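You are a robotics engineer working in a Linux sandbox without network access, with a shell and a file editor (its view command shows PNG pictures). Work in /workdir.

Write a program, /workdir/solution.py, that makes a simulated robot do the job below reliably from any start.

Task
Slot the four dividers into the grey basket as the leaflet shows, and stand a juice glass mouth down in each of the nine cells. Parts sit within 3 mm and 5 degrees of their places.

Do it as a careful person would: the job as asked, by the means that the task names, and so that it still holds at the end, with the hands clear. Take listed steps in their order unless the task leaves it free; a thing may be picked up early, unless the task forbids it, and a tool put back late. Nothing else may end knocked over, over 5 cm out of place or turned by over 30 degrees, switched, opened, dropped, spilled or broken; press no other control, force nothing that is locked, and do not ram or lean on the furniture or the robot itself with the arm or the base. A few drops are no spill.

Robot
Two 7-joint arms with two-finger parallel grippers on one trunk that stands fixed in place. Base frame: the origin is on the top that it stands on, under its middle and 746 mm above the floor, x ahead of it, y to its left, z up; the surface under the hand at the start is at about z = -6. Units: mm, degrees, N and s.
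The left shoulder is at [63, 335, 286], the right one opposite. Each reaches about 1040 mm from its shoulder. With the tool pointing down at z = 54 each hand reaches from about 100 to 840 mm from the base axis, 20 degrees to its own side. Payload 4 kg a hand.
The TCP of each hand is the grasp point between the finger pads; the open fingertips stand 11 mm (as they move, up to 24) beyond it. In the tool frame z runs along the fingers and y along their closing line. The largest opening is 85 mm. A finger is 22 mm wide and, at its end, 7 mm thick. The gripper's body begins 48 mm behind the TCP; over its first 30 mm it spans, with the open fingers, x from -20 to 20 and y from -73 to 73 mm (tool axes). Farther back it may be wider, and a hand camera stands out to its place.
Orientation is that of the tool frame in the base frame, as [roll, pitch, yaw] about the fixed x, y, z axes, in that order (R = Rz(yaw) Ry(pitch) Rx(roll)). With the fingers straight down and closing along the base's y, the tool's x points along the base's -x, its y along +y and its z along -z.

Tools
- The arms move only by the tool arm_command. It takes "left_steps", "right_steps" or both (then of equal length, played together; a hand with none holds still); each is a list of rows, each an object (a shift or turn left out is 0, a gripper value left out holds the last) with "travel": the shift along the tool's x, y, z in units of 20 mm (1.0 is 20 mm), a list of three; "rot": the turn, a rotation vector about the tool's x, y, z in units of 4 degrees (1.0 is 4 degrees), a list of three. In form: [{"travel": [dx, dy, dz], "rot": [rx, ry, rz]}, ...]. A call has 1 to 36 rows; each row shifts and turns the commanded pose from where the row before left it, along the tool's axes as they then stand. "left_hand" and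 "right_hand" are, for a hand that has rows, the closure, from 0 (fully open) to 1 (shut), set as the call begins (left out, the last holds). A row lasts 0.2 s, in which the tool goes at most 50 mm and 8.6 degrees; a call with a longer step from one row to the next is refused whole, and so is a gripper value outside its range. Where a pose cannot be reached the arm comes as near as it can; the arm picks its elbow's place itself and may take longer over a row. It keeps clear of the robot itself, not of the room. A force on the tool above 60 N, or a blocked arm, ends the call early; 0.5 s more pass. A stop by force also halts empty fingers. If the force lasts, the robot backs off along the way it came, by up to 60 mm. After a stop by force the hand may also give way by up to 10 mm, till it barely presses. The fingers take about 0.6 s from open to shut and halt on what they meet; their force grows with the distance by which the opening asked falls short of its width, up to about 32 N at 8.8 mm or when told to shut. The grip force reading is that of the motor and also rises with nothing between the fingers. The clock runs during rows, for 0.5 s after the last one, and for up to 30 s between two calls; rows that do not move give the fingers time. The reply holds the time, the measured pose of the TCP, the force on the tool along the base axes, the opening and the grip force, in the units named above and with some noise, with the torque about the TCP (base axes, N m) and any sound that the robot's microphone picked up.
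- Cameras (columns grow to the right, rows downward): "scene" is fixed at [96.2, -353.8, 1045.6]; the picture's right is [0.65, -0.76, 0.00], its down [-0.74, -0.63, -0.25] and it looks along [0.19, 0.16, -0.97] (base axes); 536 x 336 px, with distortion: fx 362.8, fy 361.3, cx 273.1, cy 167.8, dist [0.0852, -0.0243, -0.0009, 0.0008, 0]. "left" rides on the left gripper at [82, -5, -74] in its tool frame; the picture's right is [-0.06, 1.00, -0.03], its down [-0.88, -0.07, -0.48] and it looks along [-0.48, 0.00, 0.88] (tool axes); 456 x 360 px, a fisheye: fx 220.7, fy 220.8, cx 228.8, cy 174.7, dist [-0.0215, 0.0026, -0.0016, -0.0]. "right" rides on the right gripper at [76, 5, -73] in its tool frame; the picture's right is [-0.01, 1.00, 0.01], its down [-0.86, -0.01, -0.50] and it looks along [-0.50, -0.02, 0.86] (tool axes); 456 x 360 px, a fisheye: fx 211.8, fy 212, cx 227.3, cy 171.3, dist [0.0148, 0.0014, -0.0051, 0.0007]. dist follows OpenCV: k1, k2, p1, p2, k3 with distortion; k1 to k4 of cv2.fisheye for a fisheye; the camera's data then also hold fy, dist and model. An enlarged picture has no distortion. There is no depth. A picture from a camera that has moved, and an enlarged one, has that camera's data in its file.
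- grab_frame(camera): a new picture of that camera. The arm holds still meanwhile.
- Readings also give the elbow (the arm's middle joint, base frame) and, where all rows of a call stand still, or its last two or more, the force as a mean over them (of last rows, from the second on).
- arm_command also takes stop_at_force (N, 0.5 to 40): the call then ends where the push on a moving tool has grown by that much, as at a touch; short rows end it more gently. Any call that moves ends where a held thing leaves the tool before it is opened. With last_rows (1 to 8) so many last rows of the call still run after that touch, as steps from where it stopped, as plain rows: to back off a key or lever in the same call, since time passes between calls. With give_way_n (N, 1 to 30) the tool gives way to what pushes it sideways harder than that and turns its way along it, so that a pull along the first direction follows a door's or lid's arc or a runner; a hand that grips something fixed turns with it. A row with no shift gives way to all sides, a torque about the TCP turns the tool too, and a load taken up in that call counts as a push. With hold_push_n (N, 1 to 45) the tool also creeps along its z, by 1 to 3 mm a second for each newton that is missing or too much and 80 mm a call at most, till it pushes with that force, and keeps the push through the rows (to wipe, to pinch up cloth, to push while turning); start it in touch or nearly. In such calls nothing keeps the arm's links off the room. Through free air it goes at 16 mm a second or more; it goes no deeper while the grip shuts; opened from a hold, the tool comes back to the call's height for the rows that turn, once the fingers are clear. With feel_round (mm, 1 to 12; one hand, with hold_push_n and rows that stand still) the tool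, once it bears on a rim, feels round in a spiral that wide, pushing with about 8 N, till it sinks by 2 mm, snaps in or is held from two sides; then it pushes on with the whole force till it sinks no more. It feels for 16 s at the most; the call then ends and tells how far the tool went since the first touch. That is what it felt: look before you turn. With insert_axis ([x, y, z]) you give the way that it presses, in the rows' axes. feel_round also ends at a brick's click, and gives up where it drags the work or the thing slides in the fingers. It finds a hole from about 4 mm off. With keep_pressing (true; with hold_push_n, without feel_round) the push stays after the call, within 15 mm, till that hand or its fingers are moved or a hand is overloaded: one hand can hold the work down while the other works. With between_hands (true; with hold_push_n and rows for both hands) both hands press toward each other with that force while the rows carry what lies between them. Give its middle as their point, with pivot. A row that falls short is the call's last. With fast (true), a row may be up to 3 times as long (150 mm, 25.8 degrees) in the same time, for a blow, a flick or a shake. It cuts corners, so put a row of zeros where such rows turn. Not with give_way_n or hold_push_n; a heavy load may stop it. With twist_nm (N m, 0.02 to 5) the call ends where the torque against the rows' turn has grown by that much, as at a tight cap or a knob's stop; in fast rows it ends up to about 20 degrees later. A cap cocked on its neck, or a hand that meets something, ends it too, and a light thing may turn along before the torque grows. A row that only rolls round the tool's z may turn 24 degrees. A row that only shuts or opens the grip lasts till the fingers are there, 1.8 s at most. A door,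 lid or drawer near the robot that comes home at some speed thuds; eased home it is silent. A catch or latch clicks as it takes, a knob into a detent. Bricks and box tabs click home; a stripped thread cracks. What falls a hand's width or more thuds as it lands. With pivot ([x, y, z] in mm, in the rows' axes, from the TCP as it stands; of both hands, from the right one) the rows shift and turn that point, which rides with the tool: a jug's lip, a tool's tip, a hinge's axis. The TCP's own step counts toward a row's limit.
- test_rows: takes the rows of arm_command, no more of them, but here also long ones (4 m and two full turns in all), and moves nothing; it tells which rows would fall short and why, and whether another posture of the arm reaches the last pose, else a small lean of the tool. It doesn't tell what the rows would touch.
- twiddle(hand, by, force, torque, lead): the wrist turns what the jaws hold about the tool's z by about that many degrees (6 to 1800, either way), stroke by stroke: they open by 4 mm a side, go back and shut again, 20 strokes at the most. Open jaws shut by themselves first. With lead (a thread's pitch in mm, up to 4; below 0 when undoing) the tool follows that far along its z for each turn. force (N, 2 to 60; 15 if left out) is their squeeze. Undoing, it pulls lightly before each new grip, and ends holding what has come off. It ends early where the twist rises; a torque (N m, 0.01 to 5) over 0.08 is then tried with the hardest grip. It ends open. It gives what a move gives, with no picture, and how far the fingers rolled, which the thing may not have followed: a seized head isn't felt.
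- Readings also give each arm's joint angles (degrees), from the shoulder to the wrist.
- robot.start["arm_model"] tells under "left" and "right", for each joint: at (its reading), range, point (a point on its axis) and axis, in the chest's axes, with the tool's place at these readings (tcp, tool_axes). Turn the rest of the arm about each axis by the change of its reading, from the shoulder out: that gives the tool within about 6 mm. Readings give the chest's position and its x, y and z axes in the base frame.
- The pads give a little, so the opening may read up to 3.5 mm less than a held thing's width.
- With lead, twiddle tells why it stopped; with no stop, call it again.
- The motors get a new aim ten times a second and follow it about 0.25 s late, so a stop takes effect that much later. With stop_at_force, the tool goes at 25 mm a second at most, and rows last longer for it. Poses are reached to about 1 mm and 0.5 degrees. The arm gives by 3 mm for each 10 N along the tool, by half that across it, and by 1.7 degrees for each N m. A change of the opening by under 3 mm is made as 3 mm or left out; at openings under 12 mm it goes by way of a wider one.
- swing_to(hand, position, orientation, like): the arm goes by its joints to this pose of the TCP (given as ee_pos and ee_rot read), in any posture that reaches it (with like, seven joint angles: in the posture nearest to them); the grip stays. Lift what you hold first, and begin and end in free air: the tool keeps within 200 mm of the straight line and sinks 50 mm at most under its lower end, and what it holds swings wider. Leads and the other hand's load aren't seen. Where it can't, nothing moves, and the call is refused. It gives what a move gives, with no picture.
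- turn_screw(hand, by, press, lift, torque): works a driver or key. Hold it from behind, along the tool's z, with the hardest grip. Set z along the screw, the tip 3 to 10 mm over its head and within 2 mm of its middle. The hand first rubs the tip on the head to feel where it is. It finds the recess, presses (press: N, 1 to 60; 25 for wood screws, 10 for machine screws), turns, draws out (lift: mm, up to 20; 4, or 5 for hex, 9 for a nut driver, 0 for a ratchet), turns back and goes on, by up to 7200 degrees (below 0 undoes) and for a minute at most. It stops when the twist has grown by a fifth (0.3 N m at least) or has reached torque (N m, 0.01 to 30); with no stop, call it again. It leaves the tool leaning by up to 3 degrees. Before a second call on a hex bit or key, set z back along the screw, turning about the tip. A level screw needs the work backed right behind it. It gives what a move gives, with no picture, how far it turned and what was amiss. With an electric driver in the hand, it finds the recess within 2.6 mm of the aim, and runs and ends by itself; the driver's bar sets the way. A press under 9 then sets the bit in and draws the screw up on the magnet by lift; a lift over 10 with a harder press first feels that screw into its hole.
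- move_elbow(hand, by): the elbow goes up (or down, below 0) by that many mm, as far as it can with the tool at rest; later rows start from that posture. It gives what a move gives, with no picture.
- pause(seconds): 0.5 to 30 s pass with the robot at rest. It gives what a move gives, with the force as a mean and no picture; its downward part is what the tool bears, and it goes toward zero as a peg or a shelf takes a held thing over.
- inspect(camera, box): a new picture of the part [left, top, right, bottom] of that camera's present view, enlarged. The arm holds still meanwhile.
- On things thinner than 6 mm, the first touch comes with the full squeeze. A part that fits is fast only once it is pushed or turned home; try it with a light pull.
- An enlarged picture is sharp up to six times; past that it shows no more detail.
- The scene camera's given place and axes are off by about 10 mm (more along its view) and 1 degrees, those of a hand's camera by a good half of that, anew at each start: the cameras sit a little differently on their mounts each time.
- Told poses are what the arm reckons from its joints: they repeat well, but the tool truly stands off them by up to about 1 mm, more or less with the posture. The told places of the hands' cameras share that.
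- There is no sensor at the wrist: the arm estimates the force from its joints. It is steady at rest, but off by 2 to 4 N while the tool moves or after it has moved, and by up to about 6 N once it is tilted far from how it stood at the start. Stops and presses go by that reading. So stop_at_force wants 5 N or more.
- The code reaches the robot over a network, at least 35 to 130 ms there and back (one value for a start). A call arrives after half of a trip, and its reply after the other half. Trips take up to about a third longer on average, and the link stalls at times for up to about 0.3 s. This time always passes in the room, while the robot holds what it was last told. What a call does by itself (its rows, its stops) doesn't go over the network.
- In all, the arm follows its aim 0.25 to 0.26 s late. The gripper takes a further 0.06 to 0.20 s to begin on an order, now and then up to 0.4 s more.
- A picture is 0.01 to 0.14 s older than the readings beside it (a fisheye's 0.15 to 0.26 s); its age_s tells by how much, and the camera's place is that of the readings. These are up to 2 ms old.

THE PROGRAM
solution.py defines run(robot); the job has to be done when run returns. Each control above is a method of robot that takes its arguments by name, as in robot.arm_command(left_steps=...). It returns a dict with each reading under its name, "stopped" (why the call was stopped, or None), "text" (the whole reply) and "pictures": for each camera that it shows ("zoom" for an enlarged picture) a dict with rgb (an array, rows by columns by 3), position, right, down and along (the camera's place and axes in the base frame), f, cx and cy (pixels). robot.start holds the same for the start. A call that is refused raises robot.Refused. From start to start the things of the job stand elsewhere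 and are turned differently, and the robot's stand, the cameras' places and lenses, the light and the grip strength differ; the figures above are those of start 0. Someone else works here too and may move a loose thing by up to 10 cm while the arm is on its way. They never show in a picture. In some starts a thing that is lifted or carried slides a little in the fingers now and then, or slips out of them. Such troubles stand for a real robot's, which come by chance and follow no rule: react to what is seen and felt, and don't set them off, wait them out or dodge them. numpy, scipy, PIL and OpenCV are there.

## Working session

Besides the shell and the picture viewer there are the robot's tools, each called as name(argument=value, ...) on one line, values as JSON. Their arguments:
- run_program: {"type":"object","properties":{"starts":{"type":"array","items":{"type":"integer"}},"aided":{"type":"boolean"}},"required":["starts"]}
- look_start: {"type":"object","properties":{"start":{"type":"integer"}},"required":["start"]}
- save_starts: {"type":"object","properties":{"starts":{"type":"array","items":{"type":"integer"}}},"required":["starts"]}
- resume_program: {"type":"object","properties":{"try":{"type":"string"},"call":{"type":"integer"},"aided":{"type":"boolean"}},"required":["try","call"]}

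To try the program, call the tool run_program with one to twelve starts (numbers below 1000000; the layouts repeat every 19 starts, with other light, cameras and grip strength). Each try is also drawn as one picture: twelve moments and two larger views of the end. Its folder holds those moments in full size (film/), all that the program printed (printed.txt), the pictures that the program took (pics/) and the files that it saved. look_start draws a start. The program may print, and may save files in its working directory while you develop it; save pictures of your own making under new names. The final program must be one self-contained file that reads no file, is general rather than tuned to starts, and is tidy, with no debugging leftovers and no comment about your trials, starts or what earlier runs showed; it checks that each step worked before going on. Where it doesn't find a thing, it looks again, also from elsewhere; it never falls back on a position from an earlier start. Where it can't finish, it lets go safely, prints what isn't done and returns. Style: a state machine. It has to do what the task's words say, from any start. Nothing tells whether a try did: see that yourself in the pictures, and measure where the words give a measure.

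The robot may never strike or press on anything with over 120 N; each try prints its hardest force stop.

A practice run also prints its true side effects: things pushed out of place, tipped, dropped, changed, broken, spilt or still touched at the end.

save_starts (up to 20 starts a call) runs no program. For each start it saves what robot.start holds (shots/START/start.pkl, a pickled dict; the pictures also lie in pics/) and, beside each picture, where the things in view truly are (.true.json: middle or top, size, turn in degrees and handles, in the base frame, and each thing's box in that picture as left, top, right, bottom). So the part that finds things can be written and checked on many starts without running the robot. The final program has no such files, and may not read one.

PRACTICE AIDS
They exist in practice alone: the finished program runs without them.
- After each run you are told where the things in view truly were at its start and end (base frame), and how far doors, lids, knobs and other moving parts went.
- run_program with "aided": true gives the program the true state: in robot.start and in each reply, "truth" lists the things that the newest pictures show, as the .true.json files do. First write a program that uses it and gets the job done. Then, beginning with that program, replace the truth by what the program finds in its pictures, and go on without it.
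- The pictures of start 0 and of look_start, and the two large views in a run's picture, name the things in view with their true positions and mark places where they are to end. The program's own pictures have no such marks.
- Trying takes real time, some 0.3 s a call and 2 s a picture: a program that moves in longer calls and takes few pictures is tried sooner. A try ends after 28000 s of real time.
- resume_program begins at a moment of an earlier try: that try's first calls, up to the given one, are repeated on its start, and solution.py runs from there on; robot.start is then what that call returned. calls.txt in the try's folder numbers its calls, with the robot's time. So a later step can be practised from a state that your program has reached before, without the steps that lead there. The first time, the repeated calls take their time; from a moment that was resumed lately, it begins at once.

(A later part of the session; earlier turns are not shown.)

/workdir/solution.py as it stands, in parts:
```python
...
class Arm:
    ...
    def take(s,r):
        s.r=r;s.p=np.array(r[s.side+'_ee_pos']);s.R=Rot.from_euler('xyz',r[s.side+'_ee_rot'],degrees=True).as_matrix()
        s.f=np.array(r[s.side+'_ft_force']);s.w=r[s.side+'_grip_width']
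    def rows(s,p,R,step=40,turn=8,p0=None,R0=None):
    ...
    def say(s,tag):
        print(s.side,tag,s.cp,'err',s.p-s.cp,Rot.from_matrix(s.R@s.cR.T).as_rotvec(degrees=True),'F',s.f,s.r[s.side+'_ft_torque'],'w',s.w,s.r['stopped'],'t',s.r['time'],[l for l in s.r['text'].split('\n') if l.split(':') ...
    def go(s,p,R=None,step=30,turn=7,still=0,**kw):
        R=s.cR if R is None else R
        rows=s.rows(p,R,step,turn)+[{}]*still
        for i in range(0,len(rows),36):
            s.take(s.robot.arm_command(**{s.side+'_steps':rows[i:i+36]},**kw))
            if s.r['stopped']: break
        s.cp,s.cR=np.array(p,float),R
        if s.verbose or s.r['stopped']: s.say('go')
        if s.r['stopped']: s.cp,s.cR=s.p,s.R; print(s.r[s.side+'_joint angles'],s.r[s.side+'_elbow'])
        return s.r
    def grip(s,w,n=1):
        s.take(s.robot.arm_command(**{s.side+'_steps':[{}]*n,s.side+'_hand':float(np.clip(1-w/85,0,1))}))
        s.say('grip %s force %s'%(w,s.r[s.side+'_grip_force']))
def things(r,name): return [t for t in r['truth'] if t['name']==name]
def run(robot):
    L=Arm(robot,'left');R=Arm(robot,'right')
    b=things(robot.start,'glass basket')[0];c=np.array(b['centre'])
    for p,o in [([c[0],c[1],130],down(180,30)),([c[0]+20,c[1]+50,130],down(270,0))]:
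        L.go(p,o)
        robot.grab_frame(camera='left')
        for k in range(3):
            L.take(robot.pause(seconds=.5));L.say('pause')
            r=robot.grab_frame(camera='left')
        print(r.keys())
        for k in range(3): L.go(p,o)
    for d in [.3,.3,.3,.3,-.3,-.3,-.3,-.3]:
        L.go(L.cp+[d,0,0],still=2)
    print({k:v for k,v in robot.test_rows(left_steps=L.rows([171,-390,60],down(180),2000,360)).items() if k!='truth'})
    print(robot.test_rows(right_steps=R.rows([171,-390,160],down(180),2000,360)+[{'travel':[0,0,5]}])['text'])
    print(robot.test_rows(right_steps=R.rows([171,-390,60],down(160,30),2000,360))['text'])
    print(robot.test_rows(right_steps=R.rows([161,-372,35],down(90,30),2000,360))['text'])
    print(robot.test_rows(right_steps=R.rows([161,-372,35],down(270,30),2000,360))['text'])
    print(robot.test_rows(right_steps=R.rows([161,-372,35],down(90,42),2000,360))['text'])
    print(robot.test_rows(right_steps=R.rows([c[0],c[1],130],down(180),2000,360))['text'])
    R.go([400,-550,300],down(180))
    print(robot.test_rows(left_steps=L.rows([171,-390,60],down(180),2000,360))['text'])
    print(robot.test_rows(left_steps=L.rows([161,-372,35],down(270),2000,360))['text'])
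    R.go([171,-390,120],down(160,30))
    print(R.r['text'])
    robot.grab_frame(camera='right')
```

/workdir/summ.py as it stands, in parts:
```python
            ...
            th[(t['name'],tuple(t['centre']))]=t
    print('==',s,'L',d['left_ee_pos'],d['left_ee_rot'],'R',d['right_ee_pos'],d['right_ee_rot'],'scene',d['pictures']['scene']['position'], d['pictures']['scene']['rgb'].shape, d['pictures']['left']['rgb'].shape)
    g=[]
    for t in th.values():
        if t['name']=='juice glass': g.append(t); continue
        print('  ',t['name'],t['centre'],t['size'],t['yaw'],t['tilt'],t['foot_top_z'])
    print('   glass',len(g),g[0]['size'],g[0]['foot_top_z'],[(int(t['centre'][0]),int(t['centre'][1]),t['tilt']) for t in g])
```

View /workdir/v.png

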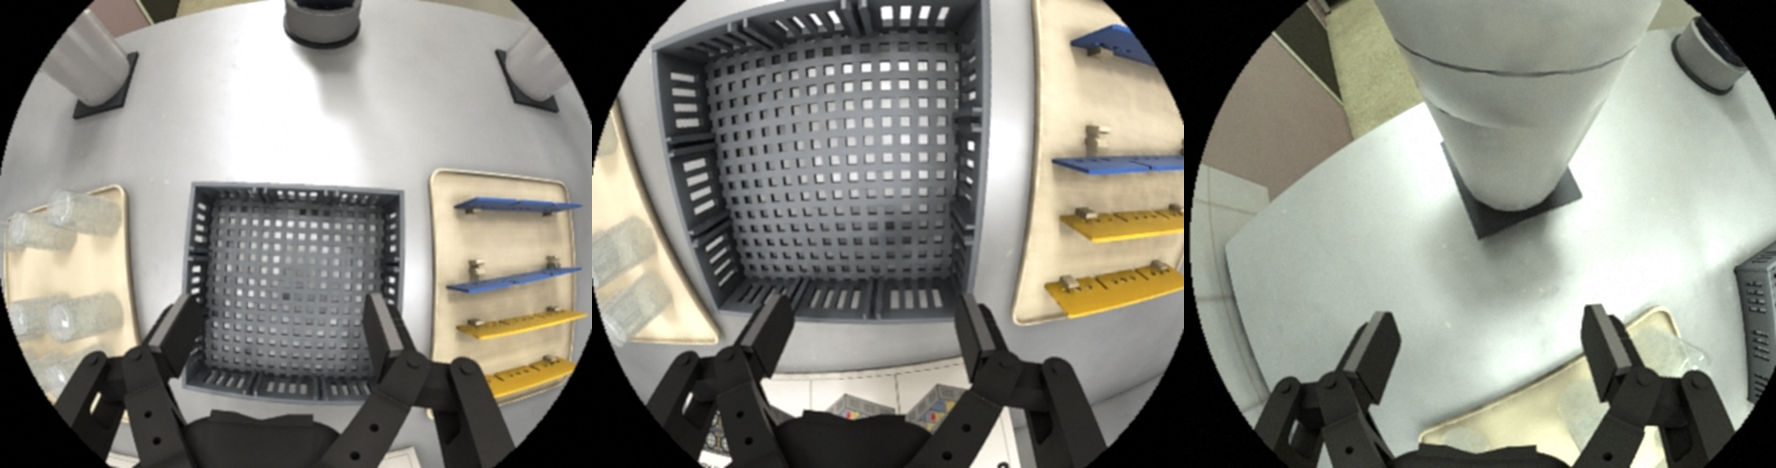

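```bash
cd /workdir; cat > dev/aided.py <<'E'
import numpy as np, pickle, gzip
from scipy.spatial.transform import Rotation as Rot
np.set_printoptions(suppress=True,precision=1,linewidth=200)
def heading(a): a=np.radians(a); return np.array([np.cos(a),np.sin(a),0.])
def wrap(a,p=360): return (a+p/2)%p-p/2
def axes(q): return (Rot.from_euler('xyz',[180,0,q[3]],degrees=True)*Rot.from_euler('y',q[4],degrees=True)).as_matrix()
def pose(p,yaw,lean=0): return np.array([*p,yaw,lean],float)
def up(q,dz): return q+[0,0,dz,0,0]
def at_z(q,z): return up(q,z-q[2])
def cut(a,path,step,turn):
    rows=[]
    for b in path:
        n=int(max(1,np.ceil(np.linalg.norm((b-a)[:3])/step),np.ceil(np.linalg.norm((b-a)[3:])/turn)))
        for i in range(n):
            u,v=a+(b-a)*i/n,a+(b-a)*(i+1)/n;R=axes(u)
            rows.append(({'travel':(R.T@(v-u)[:3]/20).tolist(),'rot':(Rot.from_matrix(R.T@axes(v)).as_rotvec(degrees=True)/4).tolist()},v))
        a=b
    return rows
LOG=[]
class Arm:
    def __init__(s,robot,side):
        s.robot=robot;s.side=side;s.sg=1 if side=='left' else -1;s.q=pose([0,0,0],180);s.take(robot.start);s.reset()
        s.sh=np.array([62,332*s.sg,286.]);s.cal=False
    def take(s,r):
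        s.r=r;s.p=np.array(r[s.side+'_ee_pos']);s.R=Rot.from_euler('xyz',r[s.side+'_ee_rot'],degrees=True).as_matrix()
        s.f=np.array(r[s.side+'_ft_force']);s.w=r[s.side+'_grip_width']
    def reset(s):
        e=s.r[s.side+'_ee_rot'];s.q=pose(s.p,s.q[3]+wrap(e[2]-s.q[3]),-e[1]);s.fix=Rot.from_matrix(s.R.T@axes(s.q)).as_rotvec(degrees=True)
    def say(s,tag):
        print(s.side,tag,s.q,'err',s.p-s.q[:3],Rot.from_matrix(s.R@axes(s.q).T).as_rotvec(degrees=True),'F',s.f,s.r[s.side+'_ft_torque'],'w',s.w,s.r['stopped'],'t',s.r['time'],[l for l in s.r['text'].split('\n') if not l.startswith(('left_','right_','time','chest','left joints','right joints'))])
    def go(s,*path,step=30,turn=8,still=0,tag='go',**kw):
        rows=cut(s.q,list(path)+[path[-1]]*still,step,turn)
        if s.fix is not None: rows=[({'rot':(s.fix/4).tolist()},s.q)]+rows;s.fix=None
        for i in range(0,len(rows),36):
            part=rows[i:i+36]
            s.take(s.robot.arm_command(**{s.side+'_steps':[r for r,_ in part]},**kw));s.q=part[-1][1]
            if s.r['stopped']:
                s.say(tag+' STOP');print(s.r[s.side+'_joint angles'],s.r[s.side+'_elbow'])
                s.q=min((q for _,q in part),key=lambda q:np.linalg.norm(q[:3]-s.p)+100*np.linalg.norm(axes(q)-s.R));s.reset();return False
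        s.say(tag);return True
    def must(s,*path,**kw):
        if not s.go(*path,**kw): s.go(path[-1],**{**kw,'step':15,'turn':4})
    def ok(s,*path):
        rows=[r for r,_ in cut(s.q,path,150,30)]
        t=s.robot.test_rows(**{s.side+'_steps':rows[:36]})['text']
        if 'every row' not in t: print('  test',s.side,path[len(path)//2],t[:150])
        return 'every row' in t
    def grip(s,w,n=1):
        s.take(s.robot.arm_command(**{s.side+'_steps':[{}]*n,s.side+'_hand':float(np.clip(1-w/85,0,1))}))
        s.say('grip %s force %s'%(w,s.r[s.side+'_grip_force']))
    def look(s,tag,cam=None,box=None):
        r=s.robot.inspect(camera=cam or s.side,box=box) if box else s.robot.grab_frame(camera=cam or s.side)
        LOG.append(dict(tag=tag,side=s.side,p=s.p,R=s.R,q=s.q,w=s.w,t=s.r['time'],pic=list(r['pictures'].values())[0],truth=r['truth']));return r
    def strain(s,q):
        w=q[:3]-309*axes(q)[:,2]-s.sh;d=np.linalg.norm(w)
        rel=s.sg*(q[3]-180-np.degrees(np.arctan2(w[1],w[0])))
        return max(0,275-d)*2+max(0,d-690)*2+max(0,10-rel)*.5+max(0,rel-340)+(1000 if d<250 or d>725 or rel<-60 or rel>400 else 0)
    def park(s):
        q=pose([340,s.sg*520,300],180+s.sg*50)
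        if np.abs(q-s.q).max()>1: s.must(at_z(s.q,max(s.q[2],200)),q)
def things(r,name): return [t for t in r['truth'] if t['name']==name]
def near(r,name,p): return min(things(r,name),key=lambda t:np.linalg.norm(np.array(t['centre'])-p[:3]),default=None)
def run(robot):
    try: job(robot)
    finally: pickle.dump(LOG,open('log.pkl','wb'))
def job(robot):
    L,R=Arm(robot,'left'),Arm(robot,'right');L.other=R;R.other=L
    T={}
    for a in sorted((L,R),key=lambda a:-a.sg*a.p[1]):
        a.must(pose([340,a.sg*240,360],180+a.sg*0),still=3)
    for a in (L,R):
        for t in a.look('survey')['truth']: T[t['name'],tuple(t['centre'])]=t
    S={'truth':list(T.values())}
    b=things(S,'glass basket')[0];sc=b['size'][0]/200;z0,top=b['foot_top_z']
    def frame(r):
        nonlocal b
        n=(things(r,'glass basket') or [b])[0]
        if np.abs(np.array(n['centre'])-b['centre']).max()>1: print('!! BASKET MOVED',b,n)
        b=n;return np.array([*b['centre'][:2],top]),wrap(b['yaw'],90)
    c,by=frame(S)
    def calibrate(a):
        a.other.park()
        if a.cal: return
        a.cal=True
        for k,(turn,lean,h) in enumerate([(0,0,200),(10,35,190),(90,0,150),(180,0,170),(100,35,170)]):
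            q=pose([0,0,0],180+a.sg*turn,lean);q[:3]=c+[0,0,h]+heading(q[3])*(25 if lean==0 else -50)-axes(q)@[80,0,-74]
            if a.ok(q): a.must(q,still=3);a.look('cal')
    def choose(opts):
        opts.sort(key=lambda o:o[0]);tried=[]
        for cost,a,g,t in opts:
            if cost>900 or len(tried)>14: break
            if any(a is x and abs(g[3]-y[3])<20 and abs(g[4]-y[4])<7 and abs(t[3]-z[3])<40 for x,y,z in tried): continue
            calibrate(a)
            if a.ok(at_z(a.q,max(a.q[2],z0+170)),at_z(g,z0+170),g,at_z(g,z0+190),at_z(t,z0+190),t): print('choice',cost,a.side,g,t,len(tried));return a,g,t
            tried.append((a,g,t))
        raise Exception('no plan')
    def overview(a,name,names):
        P=np.mean([t['centre'] for n in names for t in things(S,n)],0)
        for dx,dy in [(-40,50),(40,-50)]:
            opts=[]
            for turn in range(-30,200,15):
                for lean in (10,20,30,40):
                    q=pose([0,0,0],180+a.sg*turn,lean);q[:3]=np.array([P[0]+dx,P[1]+dy,z0+330])-heading(q[3])*330*np.tan(np.radians(lean-20))-axes(q)@[80,0,-74]
                    opts.append((a.strain(q)+abs(lean-20)+.1*abs(q[3]-a.q[3]),q))
            for _,q in sorted(opts,key=lambda o:o[0])[:6]:
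                if a.ok(q): a.must(q,still=3);a.look('over '+name);a.look('overzoom '+name,box=[108,30,348,270]);break
    side=lambda n: L if np.mean([t['centre'][1] for t in things(S,n)])>c[1] else R
    a=side('long divider');calibrate(a);overview(a,'divider',['long divider','cross divider'])
    for name,turn in (('long divider',90),('cross divider',0)):
        for d,k in zip(sorted(things(S,name),key=lambda t:-t['centre'][0]),(1,-1)):
            for attempt in range(3):
                P=np.array([*d['centre'][:2],d['foot_top_z'][1]]);Q=c+heading(by+turn-90)*k*31.7*sc
                opts=[]
                for a in (L,R):
                    for gy in d['yaw']+180*np.arange(-2,5):
                        for lean in (0,10,20,30,40,48):
                            o=pose([0,0,-22+11*np.sin(np.radians(lean))],gy,lean);o[:3]+=-24*axes(o)[:,2]+heading(gy)*lean*.25
                            g=o+pose(P,0)
                            for ty in by+turn+180*np.arange(-2,5):
                                t=pose(Q+Rot.from_euler('z',ty-gy,degrees=True).apply(o[:3]),ty,lean)
                                opts.append((a.strain(g)+a.strain(t)+abs(lean-15)*.8+.08*abs(ty-gy)+.05*abs(gy-180)+(0 if a is side('long divider') else 40),a,g,t))
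                a,g,t=choose(opts)
                a.must(at_z(a.q,max(a.q[2],z0+150)),at_z(g,z0+150),up(g,60),still=3,**{a.side+'_hand':1-22/85})
                n=near(a.look('hover divider'),name,np.array(d['centre']))
                if np.abs(np.array(n['centre'])-d['centre']).max()<2: break
                print('!! MOVED',d,n);d=n
            a.go(up(g,28));a.go(g,step=5,stop_at_force=10);a.grip(0,2)
            def inhand(tag):
                r=a.look(tag);n=near(r,name,a.p)
                if n: print('   INHAND',tag,Rot.from_euler('z',-a.q[3],degrees=True).apply(n['centre']-a.p),wrap(n['yaw']-a.q[3],180),n['tilt'],n['foot_top_z'])
                return r
            inhand('gripped divider')
            a.go(up(g,25),step=8);a.must(at_z(g,z0+150),at_z(t,z0+150),up(t,48*sc+12),still=3)
            c2,by2=frame(inhand('held divider'))
            t=pose(c2+Rot.from_euler('z',by2-by,degrees=True).apply(t[:3]-c),t[3]+by2-by,t[4]);c,by=c2,by2
            a.go(up(t,-4),step=4,stop_at_force=10,tag='insert');a.go(a.q,still=2)
            a.grip(18,2);a.must(up(a.q,70),step=15,still=3)
            r=a.look('placed divider');n=near(r,name,Q);frame(r);print('   PLACED',n['centre']-Q,n)
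    a=side('juice glass');calibrate(a);overview(a,'glass',['juice glass'])
    G=things(S,'juice glass');name='juice glass'
    G.sort(key=lambda t:-t['centre'][0])
    for d,(i,j) in zip(G,[(i,j) for i in (1,0,-1) for j in (-a.sg,0,a.sg)]):
        for attempt in range(3):
            P=np.array([*d['centre'][:2],d['foot_top_z'][1]]);Q=c+(heading(by)*i+heading(by+90)*j)*63.6*sc+[0,0,32*sc]
            opts=[]
            for a in (L,R):
                for gy in 180+a.sg*np.arange(-45,300,15):
                    for lean in (0,10,20,30,40):
                        o=pose([0,0,-24+11*np.sin(np.radians(lean))],gy,lean);o[:3]+=-21*axes(o)[:,2]+heading(gy)*lean*.15
                        g=o+pose(P,0)
                        for ty in by+90*np.arange(-1,6):
                            t=pose(Q+Rot.from_euler('z',ty-gy,degrees=True).apply(o[:3]),ty,lean)
                            opts.append((a.strain(g)+a.strain(t)+abs(lean)*.8+.08*abs(ty-gy)+.05*abs(gy-a.q[3])+(0 if a is side('juice glass') else 60),a,g,t))
            a,g,t=choose(opts)
            a.must(at_z(a.q,max(a.q[2],z0+170)),at_z(g,z0+170),up(g,55),still=3,**{a.side+'_hand':1-(44*sc+14)/85})
            n=near(a.look('hover glass'),name,np.array(d['centre']))
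            if np.abs(np.array(n['centre'])-d['centre']).max()<2: break
            print('!! MOVED',d,n);d=n
        a.go(up(g,30));a.go(g,step=5,stop_at_force=10);a.grip(0,2)
        inhand('gripped glass')
        a.must(at_z(g,z0+200),at_z(t,z0+200),up(t,48*sc+12),still=3)
        c2,by2=frame(inhand('held glass'))
        t=pose(c2+Rot.from_euler('z',by2-by,degrees=True).apply(t[:3]-c),t[3]+by2-by,t[4]);c,by=c2,by2
        a.go(up(t,-4),step=5,stop_at_force=6,tag='insert');a.go(a.q,still=2)
        a.grip(44*sc+12,2);a.must(up(a.q,70),step=15,still=3)
        r=a.look('placed glass');n=near(r,name,Q);frame(r);print('   PLACED',n['centre']-Q,n)
    a.grip(85);a.cal=False;calibrate(a)
    a.park()
E
cp dev/aided.py solution.py
```

```text
(no output)
```

run_program(starts=[3,17], aided=true)

```text
start 3: the program crashed; ended at 295 s after 248 calls; force stops 0; side effects: pressed on deep bench shelves with the arm or base; picture: runs/005_start3/film.png
truly, at the start (base frame, mm): glass basket middle [354.0, -45.0, 18.0], turned -94.0 degrees; long divider middle [276.0, 223.0, 19.0], turned 88.0 degrees; long divider middle [357.0, 206.0, 19.0], turned 92.0 degrees; cross divider middle [408.0, 219.0, 19.0], turned 88.0 degrees; cross divider middle [474.0, 217.0, 19.0], turned 88.0 degrees; juice glass middle [453.0, -284.0, 35.0], turned -109.0 degrees; juice glass middle [479.0, -372.0, 35.0], turned -131.0 degrees; juice glass middle [490.0, -454.0, 35.0], turned -42.0 degrees; juice glass middle [388.0, -269.0, 35.0], turned -71.0 degrees; juice glass middle [396.0, -353.0, 35.0], turned 91.0 degrees; juice glass middle [425.0, -429.0, 35.0], turned 80.0 degrees; juice glass middle [275.0, -274.0, 35.0], turned -4.0 degrees; juice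 glass middle [294.0, -352.0, 35.0], turned 44.0 degrees; juice glass middle [298.0, -476.0, 35.0], turned 134.0 degrees; glass basket leaflet middle [668.0, -105.0, 123.0], turned -83.0 degrees; divider tray middle [375.0, 220.0, 2.0], turned -92.0 degrees
truly, at the end (base frame, mm): glass basket middle [354.0, -45.0, 18.0], turned -94.0 degrees; long divider middle [325.0, -43.0, 21.0], turned 86.0 degrees; long divider middle [406.0, -62.0, 24.0], turned 86.0 degrees; cross divider middle [356.0, -15.0, 35.0], turned 176.0 degrees; cross divider middle [474.0, 217.0, 19.0], turned 88.0 degrees; juice glass middle [416.0, -88.0, 77.0], turned -107.0 degrees; juice glass middle [418.0, -42.0, 59.0], turned -141.0 degrees; juice glass middle [422.0, 17.0, 42.0], turned -25.0 degrees; juice glass middle [388.0, -269.0, 35.0], turned -71.0 degrees; juice glass middle [396.0, -353.0, 35.0], turned 91.0 degrees; juice glass middle [425.0, -429.0, 35.0], turned 80.0 degrees; juice glass middle [275.0, -274.0, 35.0], turned -4.0 degrees; juice glass middle [294.0, -352.0, 35.0], turned 44.0 degrees; juice glass middle [298.0, -476.0, 35.0], turned 134.0 degrees; glass basket leaflet middle [668.0, -105.0, 123.0], turned -83.0 degrees; draining tray middle [395.0, -364.0, -1.0], turned -83.0 degrees
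): the arm was blocked (upper arm on something outside); the commanded pose is now the measured one t 292.0 ['the left upper arm leant on something, up to 79 N', 'hardest press of base, trunk or arm so far: 144 N', 'stops so far: 69', 'stopped in row 2 (left hand): the arm was blocked (upper arm on something outside); the commanded pose is now the measured one']
[-98.4, 23.3, -87.6, 101.4, 25.7, 77.9, 134.2] [25.0, 486.9, 675.0]
  test right [ 425.  -431.1  183.    90.    10. ] right hand would fall short: row 10 (row 10: joint 1 at its end (1 is at the shoulder); short by 99.0 mm and 0.0 degrees; another posture of the arm r
left go STOP [340. 520. 300. 230.   0.] err [-6.5  5.1  6. ] [ 1.9 -0.1  1.9] F [ 1.3  0.3 -0.6] [0.03, 0.16, 0.01] w 18.0 stopped in row 3 (left hand): the arm was blocked (upper arm on something outside); the commanded pose is now the measured one t 293.4 ['the left upper arm leant on something, up to 55 N', 'hardest press of base, trunk or arm so far: 144 N', 'stops so far: 70', 'stopped in row 3 (left hand): the arm was blocked (upper arm on something outside); the commanded pose is now the measured one']
[-98.1, 23.3, -87.0, 101.1, 25.6, 78.4, 134.1] [26.1, 486.8, 675.0]
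left go STOP [340. 520. 300. 230.   0.] err [-5.6  4.7  7.1] [ 1.7 -0.4  1.5] F [1.2 0.5 0. ] [0.03, 0.14, -0.02] w 18.0 stopped in row 2 (left hand): the arm was blocked (upper arm on something outside); the commanded pose is now the measured one t 294.5 ['the left upper arm leant on something, up to 57 N', 'hardest press of base, trunk or arm so far: 144 N', 'stops so far: 71', 'stopped in row 2 (left hand): the arm was blocked (upper arm on something outside); the commanded pose is now the measured one']
[-98.6, 23.3, -87.5, 101.1, 25.5, 78.3, 134.5] [25.2, 486.9, 675.1]
  test right [ 425. -429.  183.  -90.    0.] right hand would fall short: row 12, 13 (row 12: joint 1, 7 at its end (1 is at the shoulder); short by 64.0 mm and 0.0 degrees; another posture of th
Traceback (most recent call last):
  File "solution.py", line 64, in run
    try: job(robot)
         ~~~^^^^^^^
  File "solution.py", line 154, in job
    a,g,t=choose(opts)
          ~~~~~~^^^^^^
  File "solution.py", line 96, in choose
    raise Exception('no plan')
Exception: no plan

start 17: the program crashed; ended at 154 s after 132 calls; force stops 0; side effects: none; picture: runs/005_start17/film.png
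truly, at the start (base frame, mm): glass basket middle [334.0, -70.0, 24.0], turned -100.0 degrees; long divider middle [406.0, -380.0, 25.0], turned 61.0 degrees; long divider middle [334.0, -387.0, 25.0], turned 92.0 degrees; cross divider middle [251.0, -370.0, 25.0], turned 101.0 degrees; cross divider middle [161.0, -372.0, 25.0], turned -99.0 degrees; juice glass middle [428.0, 274.0, 42.0], turned 2.0 degrees; juice glass middle [411.0, 209.0, 42.0], turned 89.0 degrees; juice glass middle [423.0, 114.0, 42.0], turned 153.0 degrees; juice glass middle [336.0, 300.0, 42.0], turned -160.0 degrees; juice glass middle [340.0, 198.0, 42.0], turned -115.0 degrees; juice glass middle [327.0, 129.0, 42.0], turned -43.0 degrees; juice glass middle [233.0, 316.0, 42.0], turned 30.0 degrees; juice glass middle [232.0, 219.0, 42.0], turned 87.0 degrees; juice glass middle [248.0, 102.0, 42.0], turned -56.0 degrees; draining tray middle [329.0, 203.0, 2.0], turned -93.0 degrees; glass basket leaflet middle [615.0, -50.0, 122.0], turned -98.0 degrees
truly, at the end (base frame, mm): glass basket middle [334.0, -70.0, 24.0], turned -100.0 degrees; long divider middle [406.0, -380.0, 25.0], turned 61.0 degrees; long divider middle [334.0, -387.0, 25.0], turned 92.0 degrees; cross divider middle [254.0, -368.0, 10.0], turned 110.0 degrees; cross divider middle [161.0, -372.0, 25.0], turned -99.0 degrees; juice glass middle [428.0, 274.0, 42.0], turned 2.0 degrees; juice glass middle [411.0, 209.0, 42.0], turned 89.0 degrees; juice glass middle [423.0, 114.0, 42.0], turned 153.0 degrees; juice glass middle [336.0, 300.0, 42.0], turned -160.0 degrees; juice glass middle [340.0, 198.0, 42.0], turned -115.0 degrees; juice glass middle [327.0, 129.0, 42.0], turned -43.0 degrees;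 juice glass middle [233.0, 316.0, 42.0], turned 30.0 degrees; juice glass middle [232.0, 219.0, 42.0], turned 87.0 degrees; juice glass middle [248.0, 102.0, 42.0], turned -56.0 degrees; draining tray middle [329.0, 203.0, 2.0], turned -93.0 degrees; divider tray middle [297.0, -383.0, 6.0], turned 84.0 degrees
e left upper arm leant on something, up to 58 N', 'head pan, tilt: [-12.3, 62.8]', 'hardest press of base, trunk or arm so far: 83 N', 'stops so far: 21', 'stopped in row 3 (left hand): the arm was blocked (upper arm on something outside); the commanded pose is now the measured one']
[84.5, -26.3, 69.0, 113.5, 30.0, 78.3, 89.2] [51.9, 511.0, 665.9]
  test right [ 160.2 -377.4  186.    81.    40. ] right hand would fall short: row 3, 4, 5, 6, 7, 8, 9, 10, 11 (row 3: the arm would meet the robot's body; short by 39.0 mm and 9.0 degrees; another po
left go STOP [340. 520. 300. 230.   0.] err [   0.1 -107.9   -4.1] [ 5.2 -2.6 15.2] F [-0.1 -0.9  0.4] [0.16, -0.09, -0.05] w 18.0 stopped in row 4 (left hand): the arm was blocked (upper arm on something outside); the commanded pose is now the measured one t 152.9 ['the left upper arm leant on something, up to 54 N', 'head pan, tilt: [-12.3, 62.8]', 'hardest press of base, trunk or arm so far: 83 N', 'stops so far: 22', 'stopped in row 4 (left hand): the arm was blocked (upper arm on something outside); the commanded pose is now the measured one']
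[83.9, -26.3, 68.0, 113.5, 30.8, 78.7, 89.9] [50.1, 511.0, 666.1]
left go STOP [340. 520. 300. 230.   0.] err [   1.  -104.4   -2.9] [ 6.1 -3.  14. ] F [-1.1 -0.3  0.3] [0.12, -0.33, 0.01] w 18.0 stopped in row 3 (left hand): the arm was blocked (upper arm on something outside); the commanded pose is now the measured one t 154.0 ['the left upper arm leant on something, up to 60 N', 'head pan, tilt: [-12.3, 62.8]', 'hardest press of base, trunk or arm so far: 83 N', 'stops so far: 23', 'stopped in row 3 (left hand): the arm was blocked (upper arm on something outside); the commanded pose is now the measured one']
[83.9, -26.3, 67.8, 113.5, 31.6, 78.9, 90.8] [50.1, 511.0, 666.1]
  test right [ 160.1 -377.8  186.    81.    48. ] right hand would fall short: row 3, 4, 5, 6, 7, 8, 9, 10, 11, 12 (row 3: the arm would meet the robot's body; short by 39.0 mm and 11.0 degrees; anoth
Traceback (most recent call last):
  File "solution.py", line 64, in run
    try: job(robot)
         ~~~^^^^^^^
  File "solution.py", line 122, in job
    a,g,t=choose(opts)
          ~~~~~~^^^^^^
  File "solution.py", line 96, in choose
    raise Exception('no plan')
Exception: no plan
```

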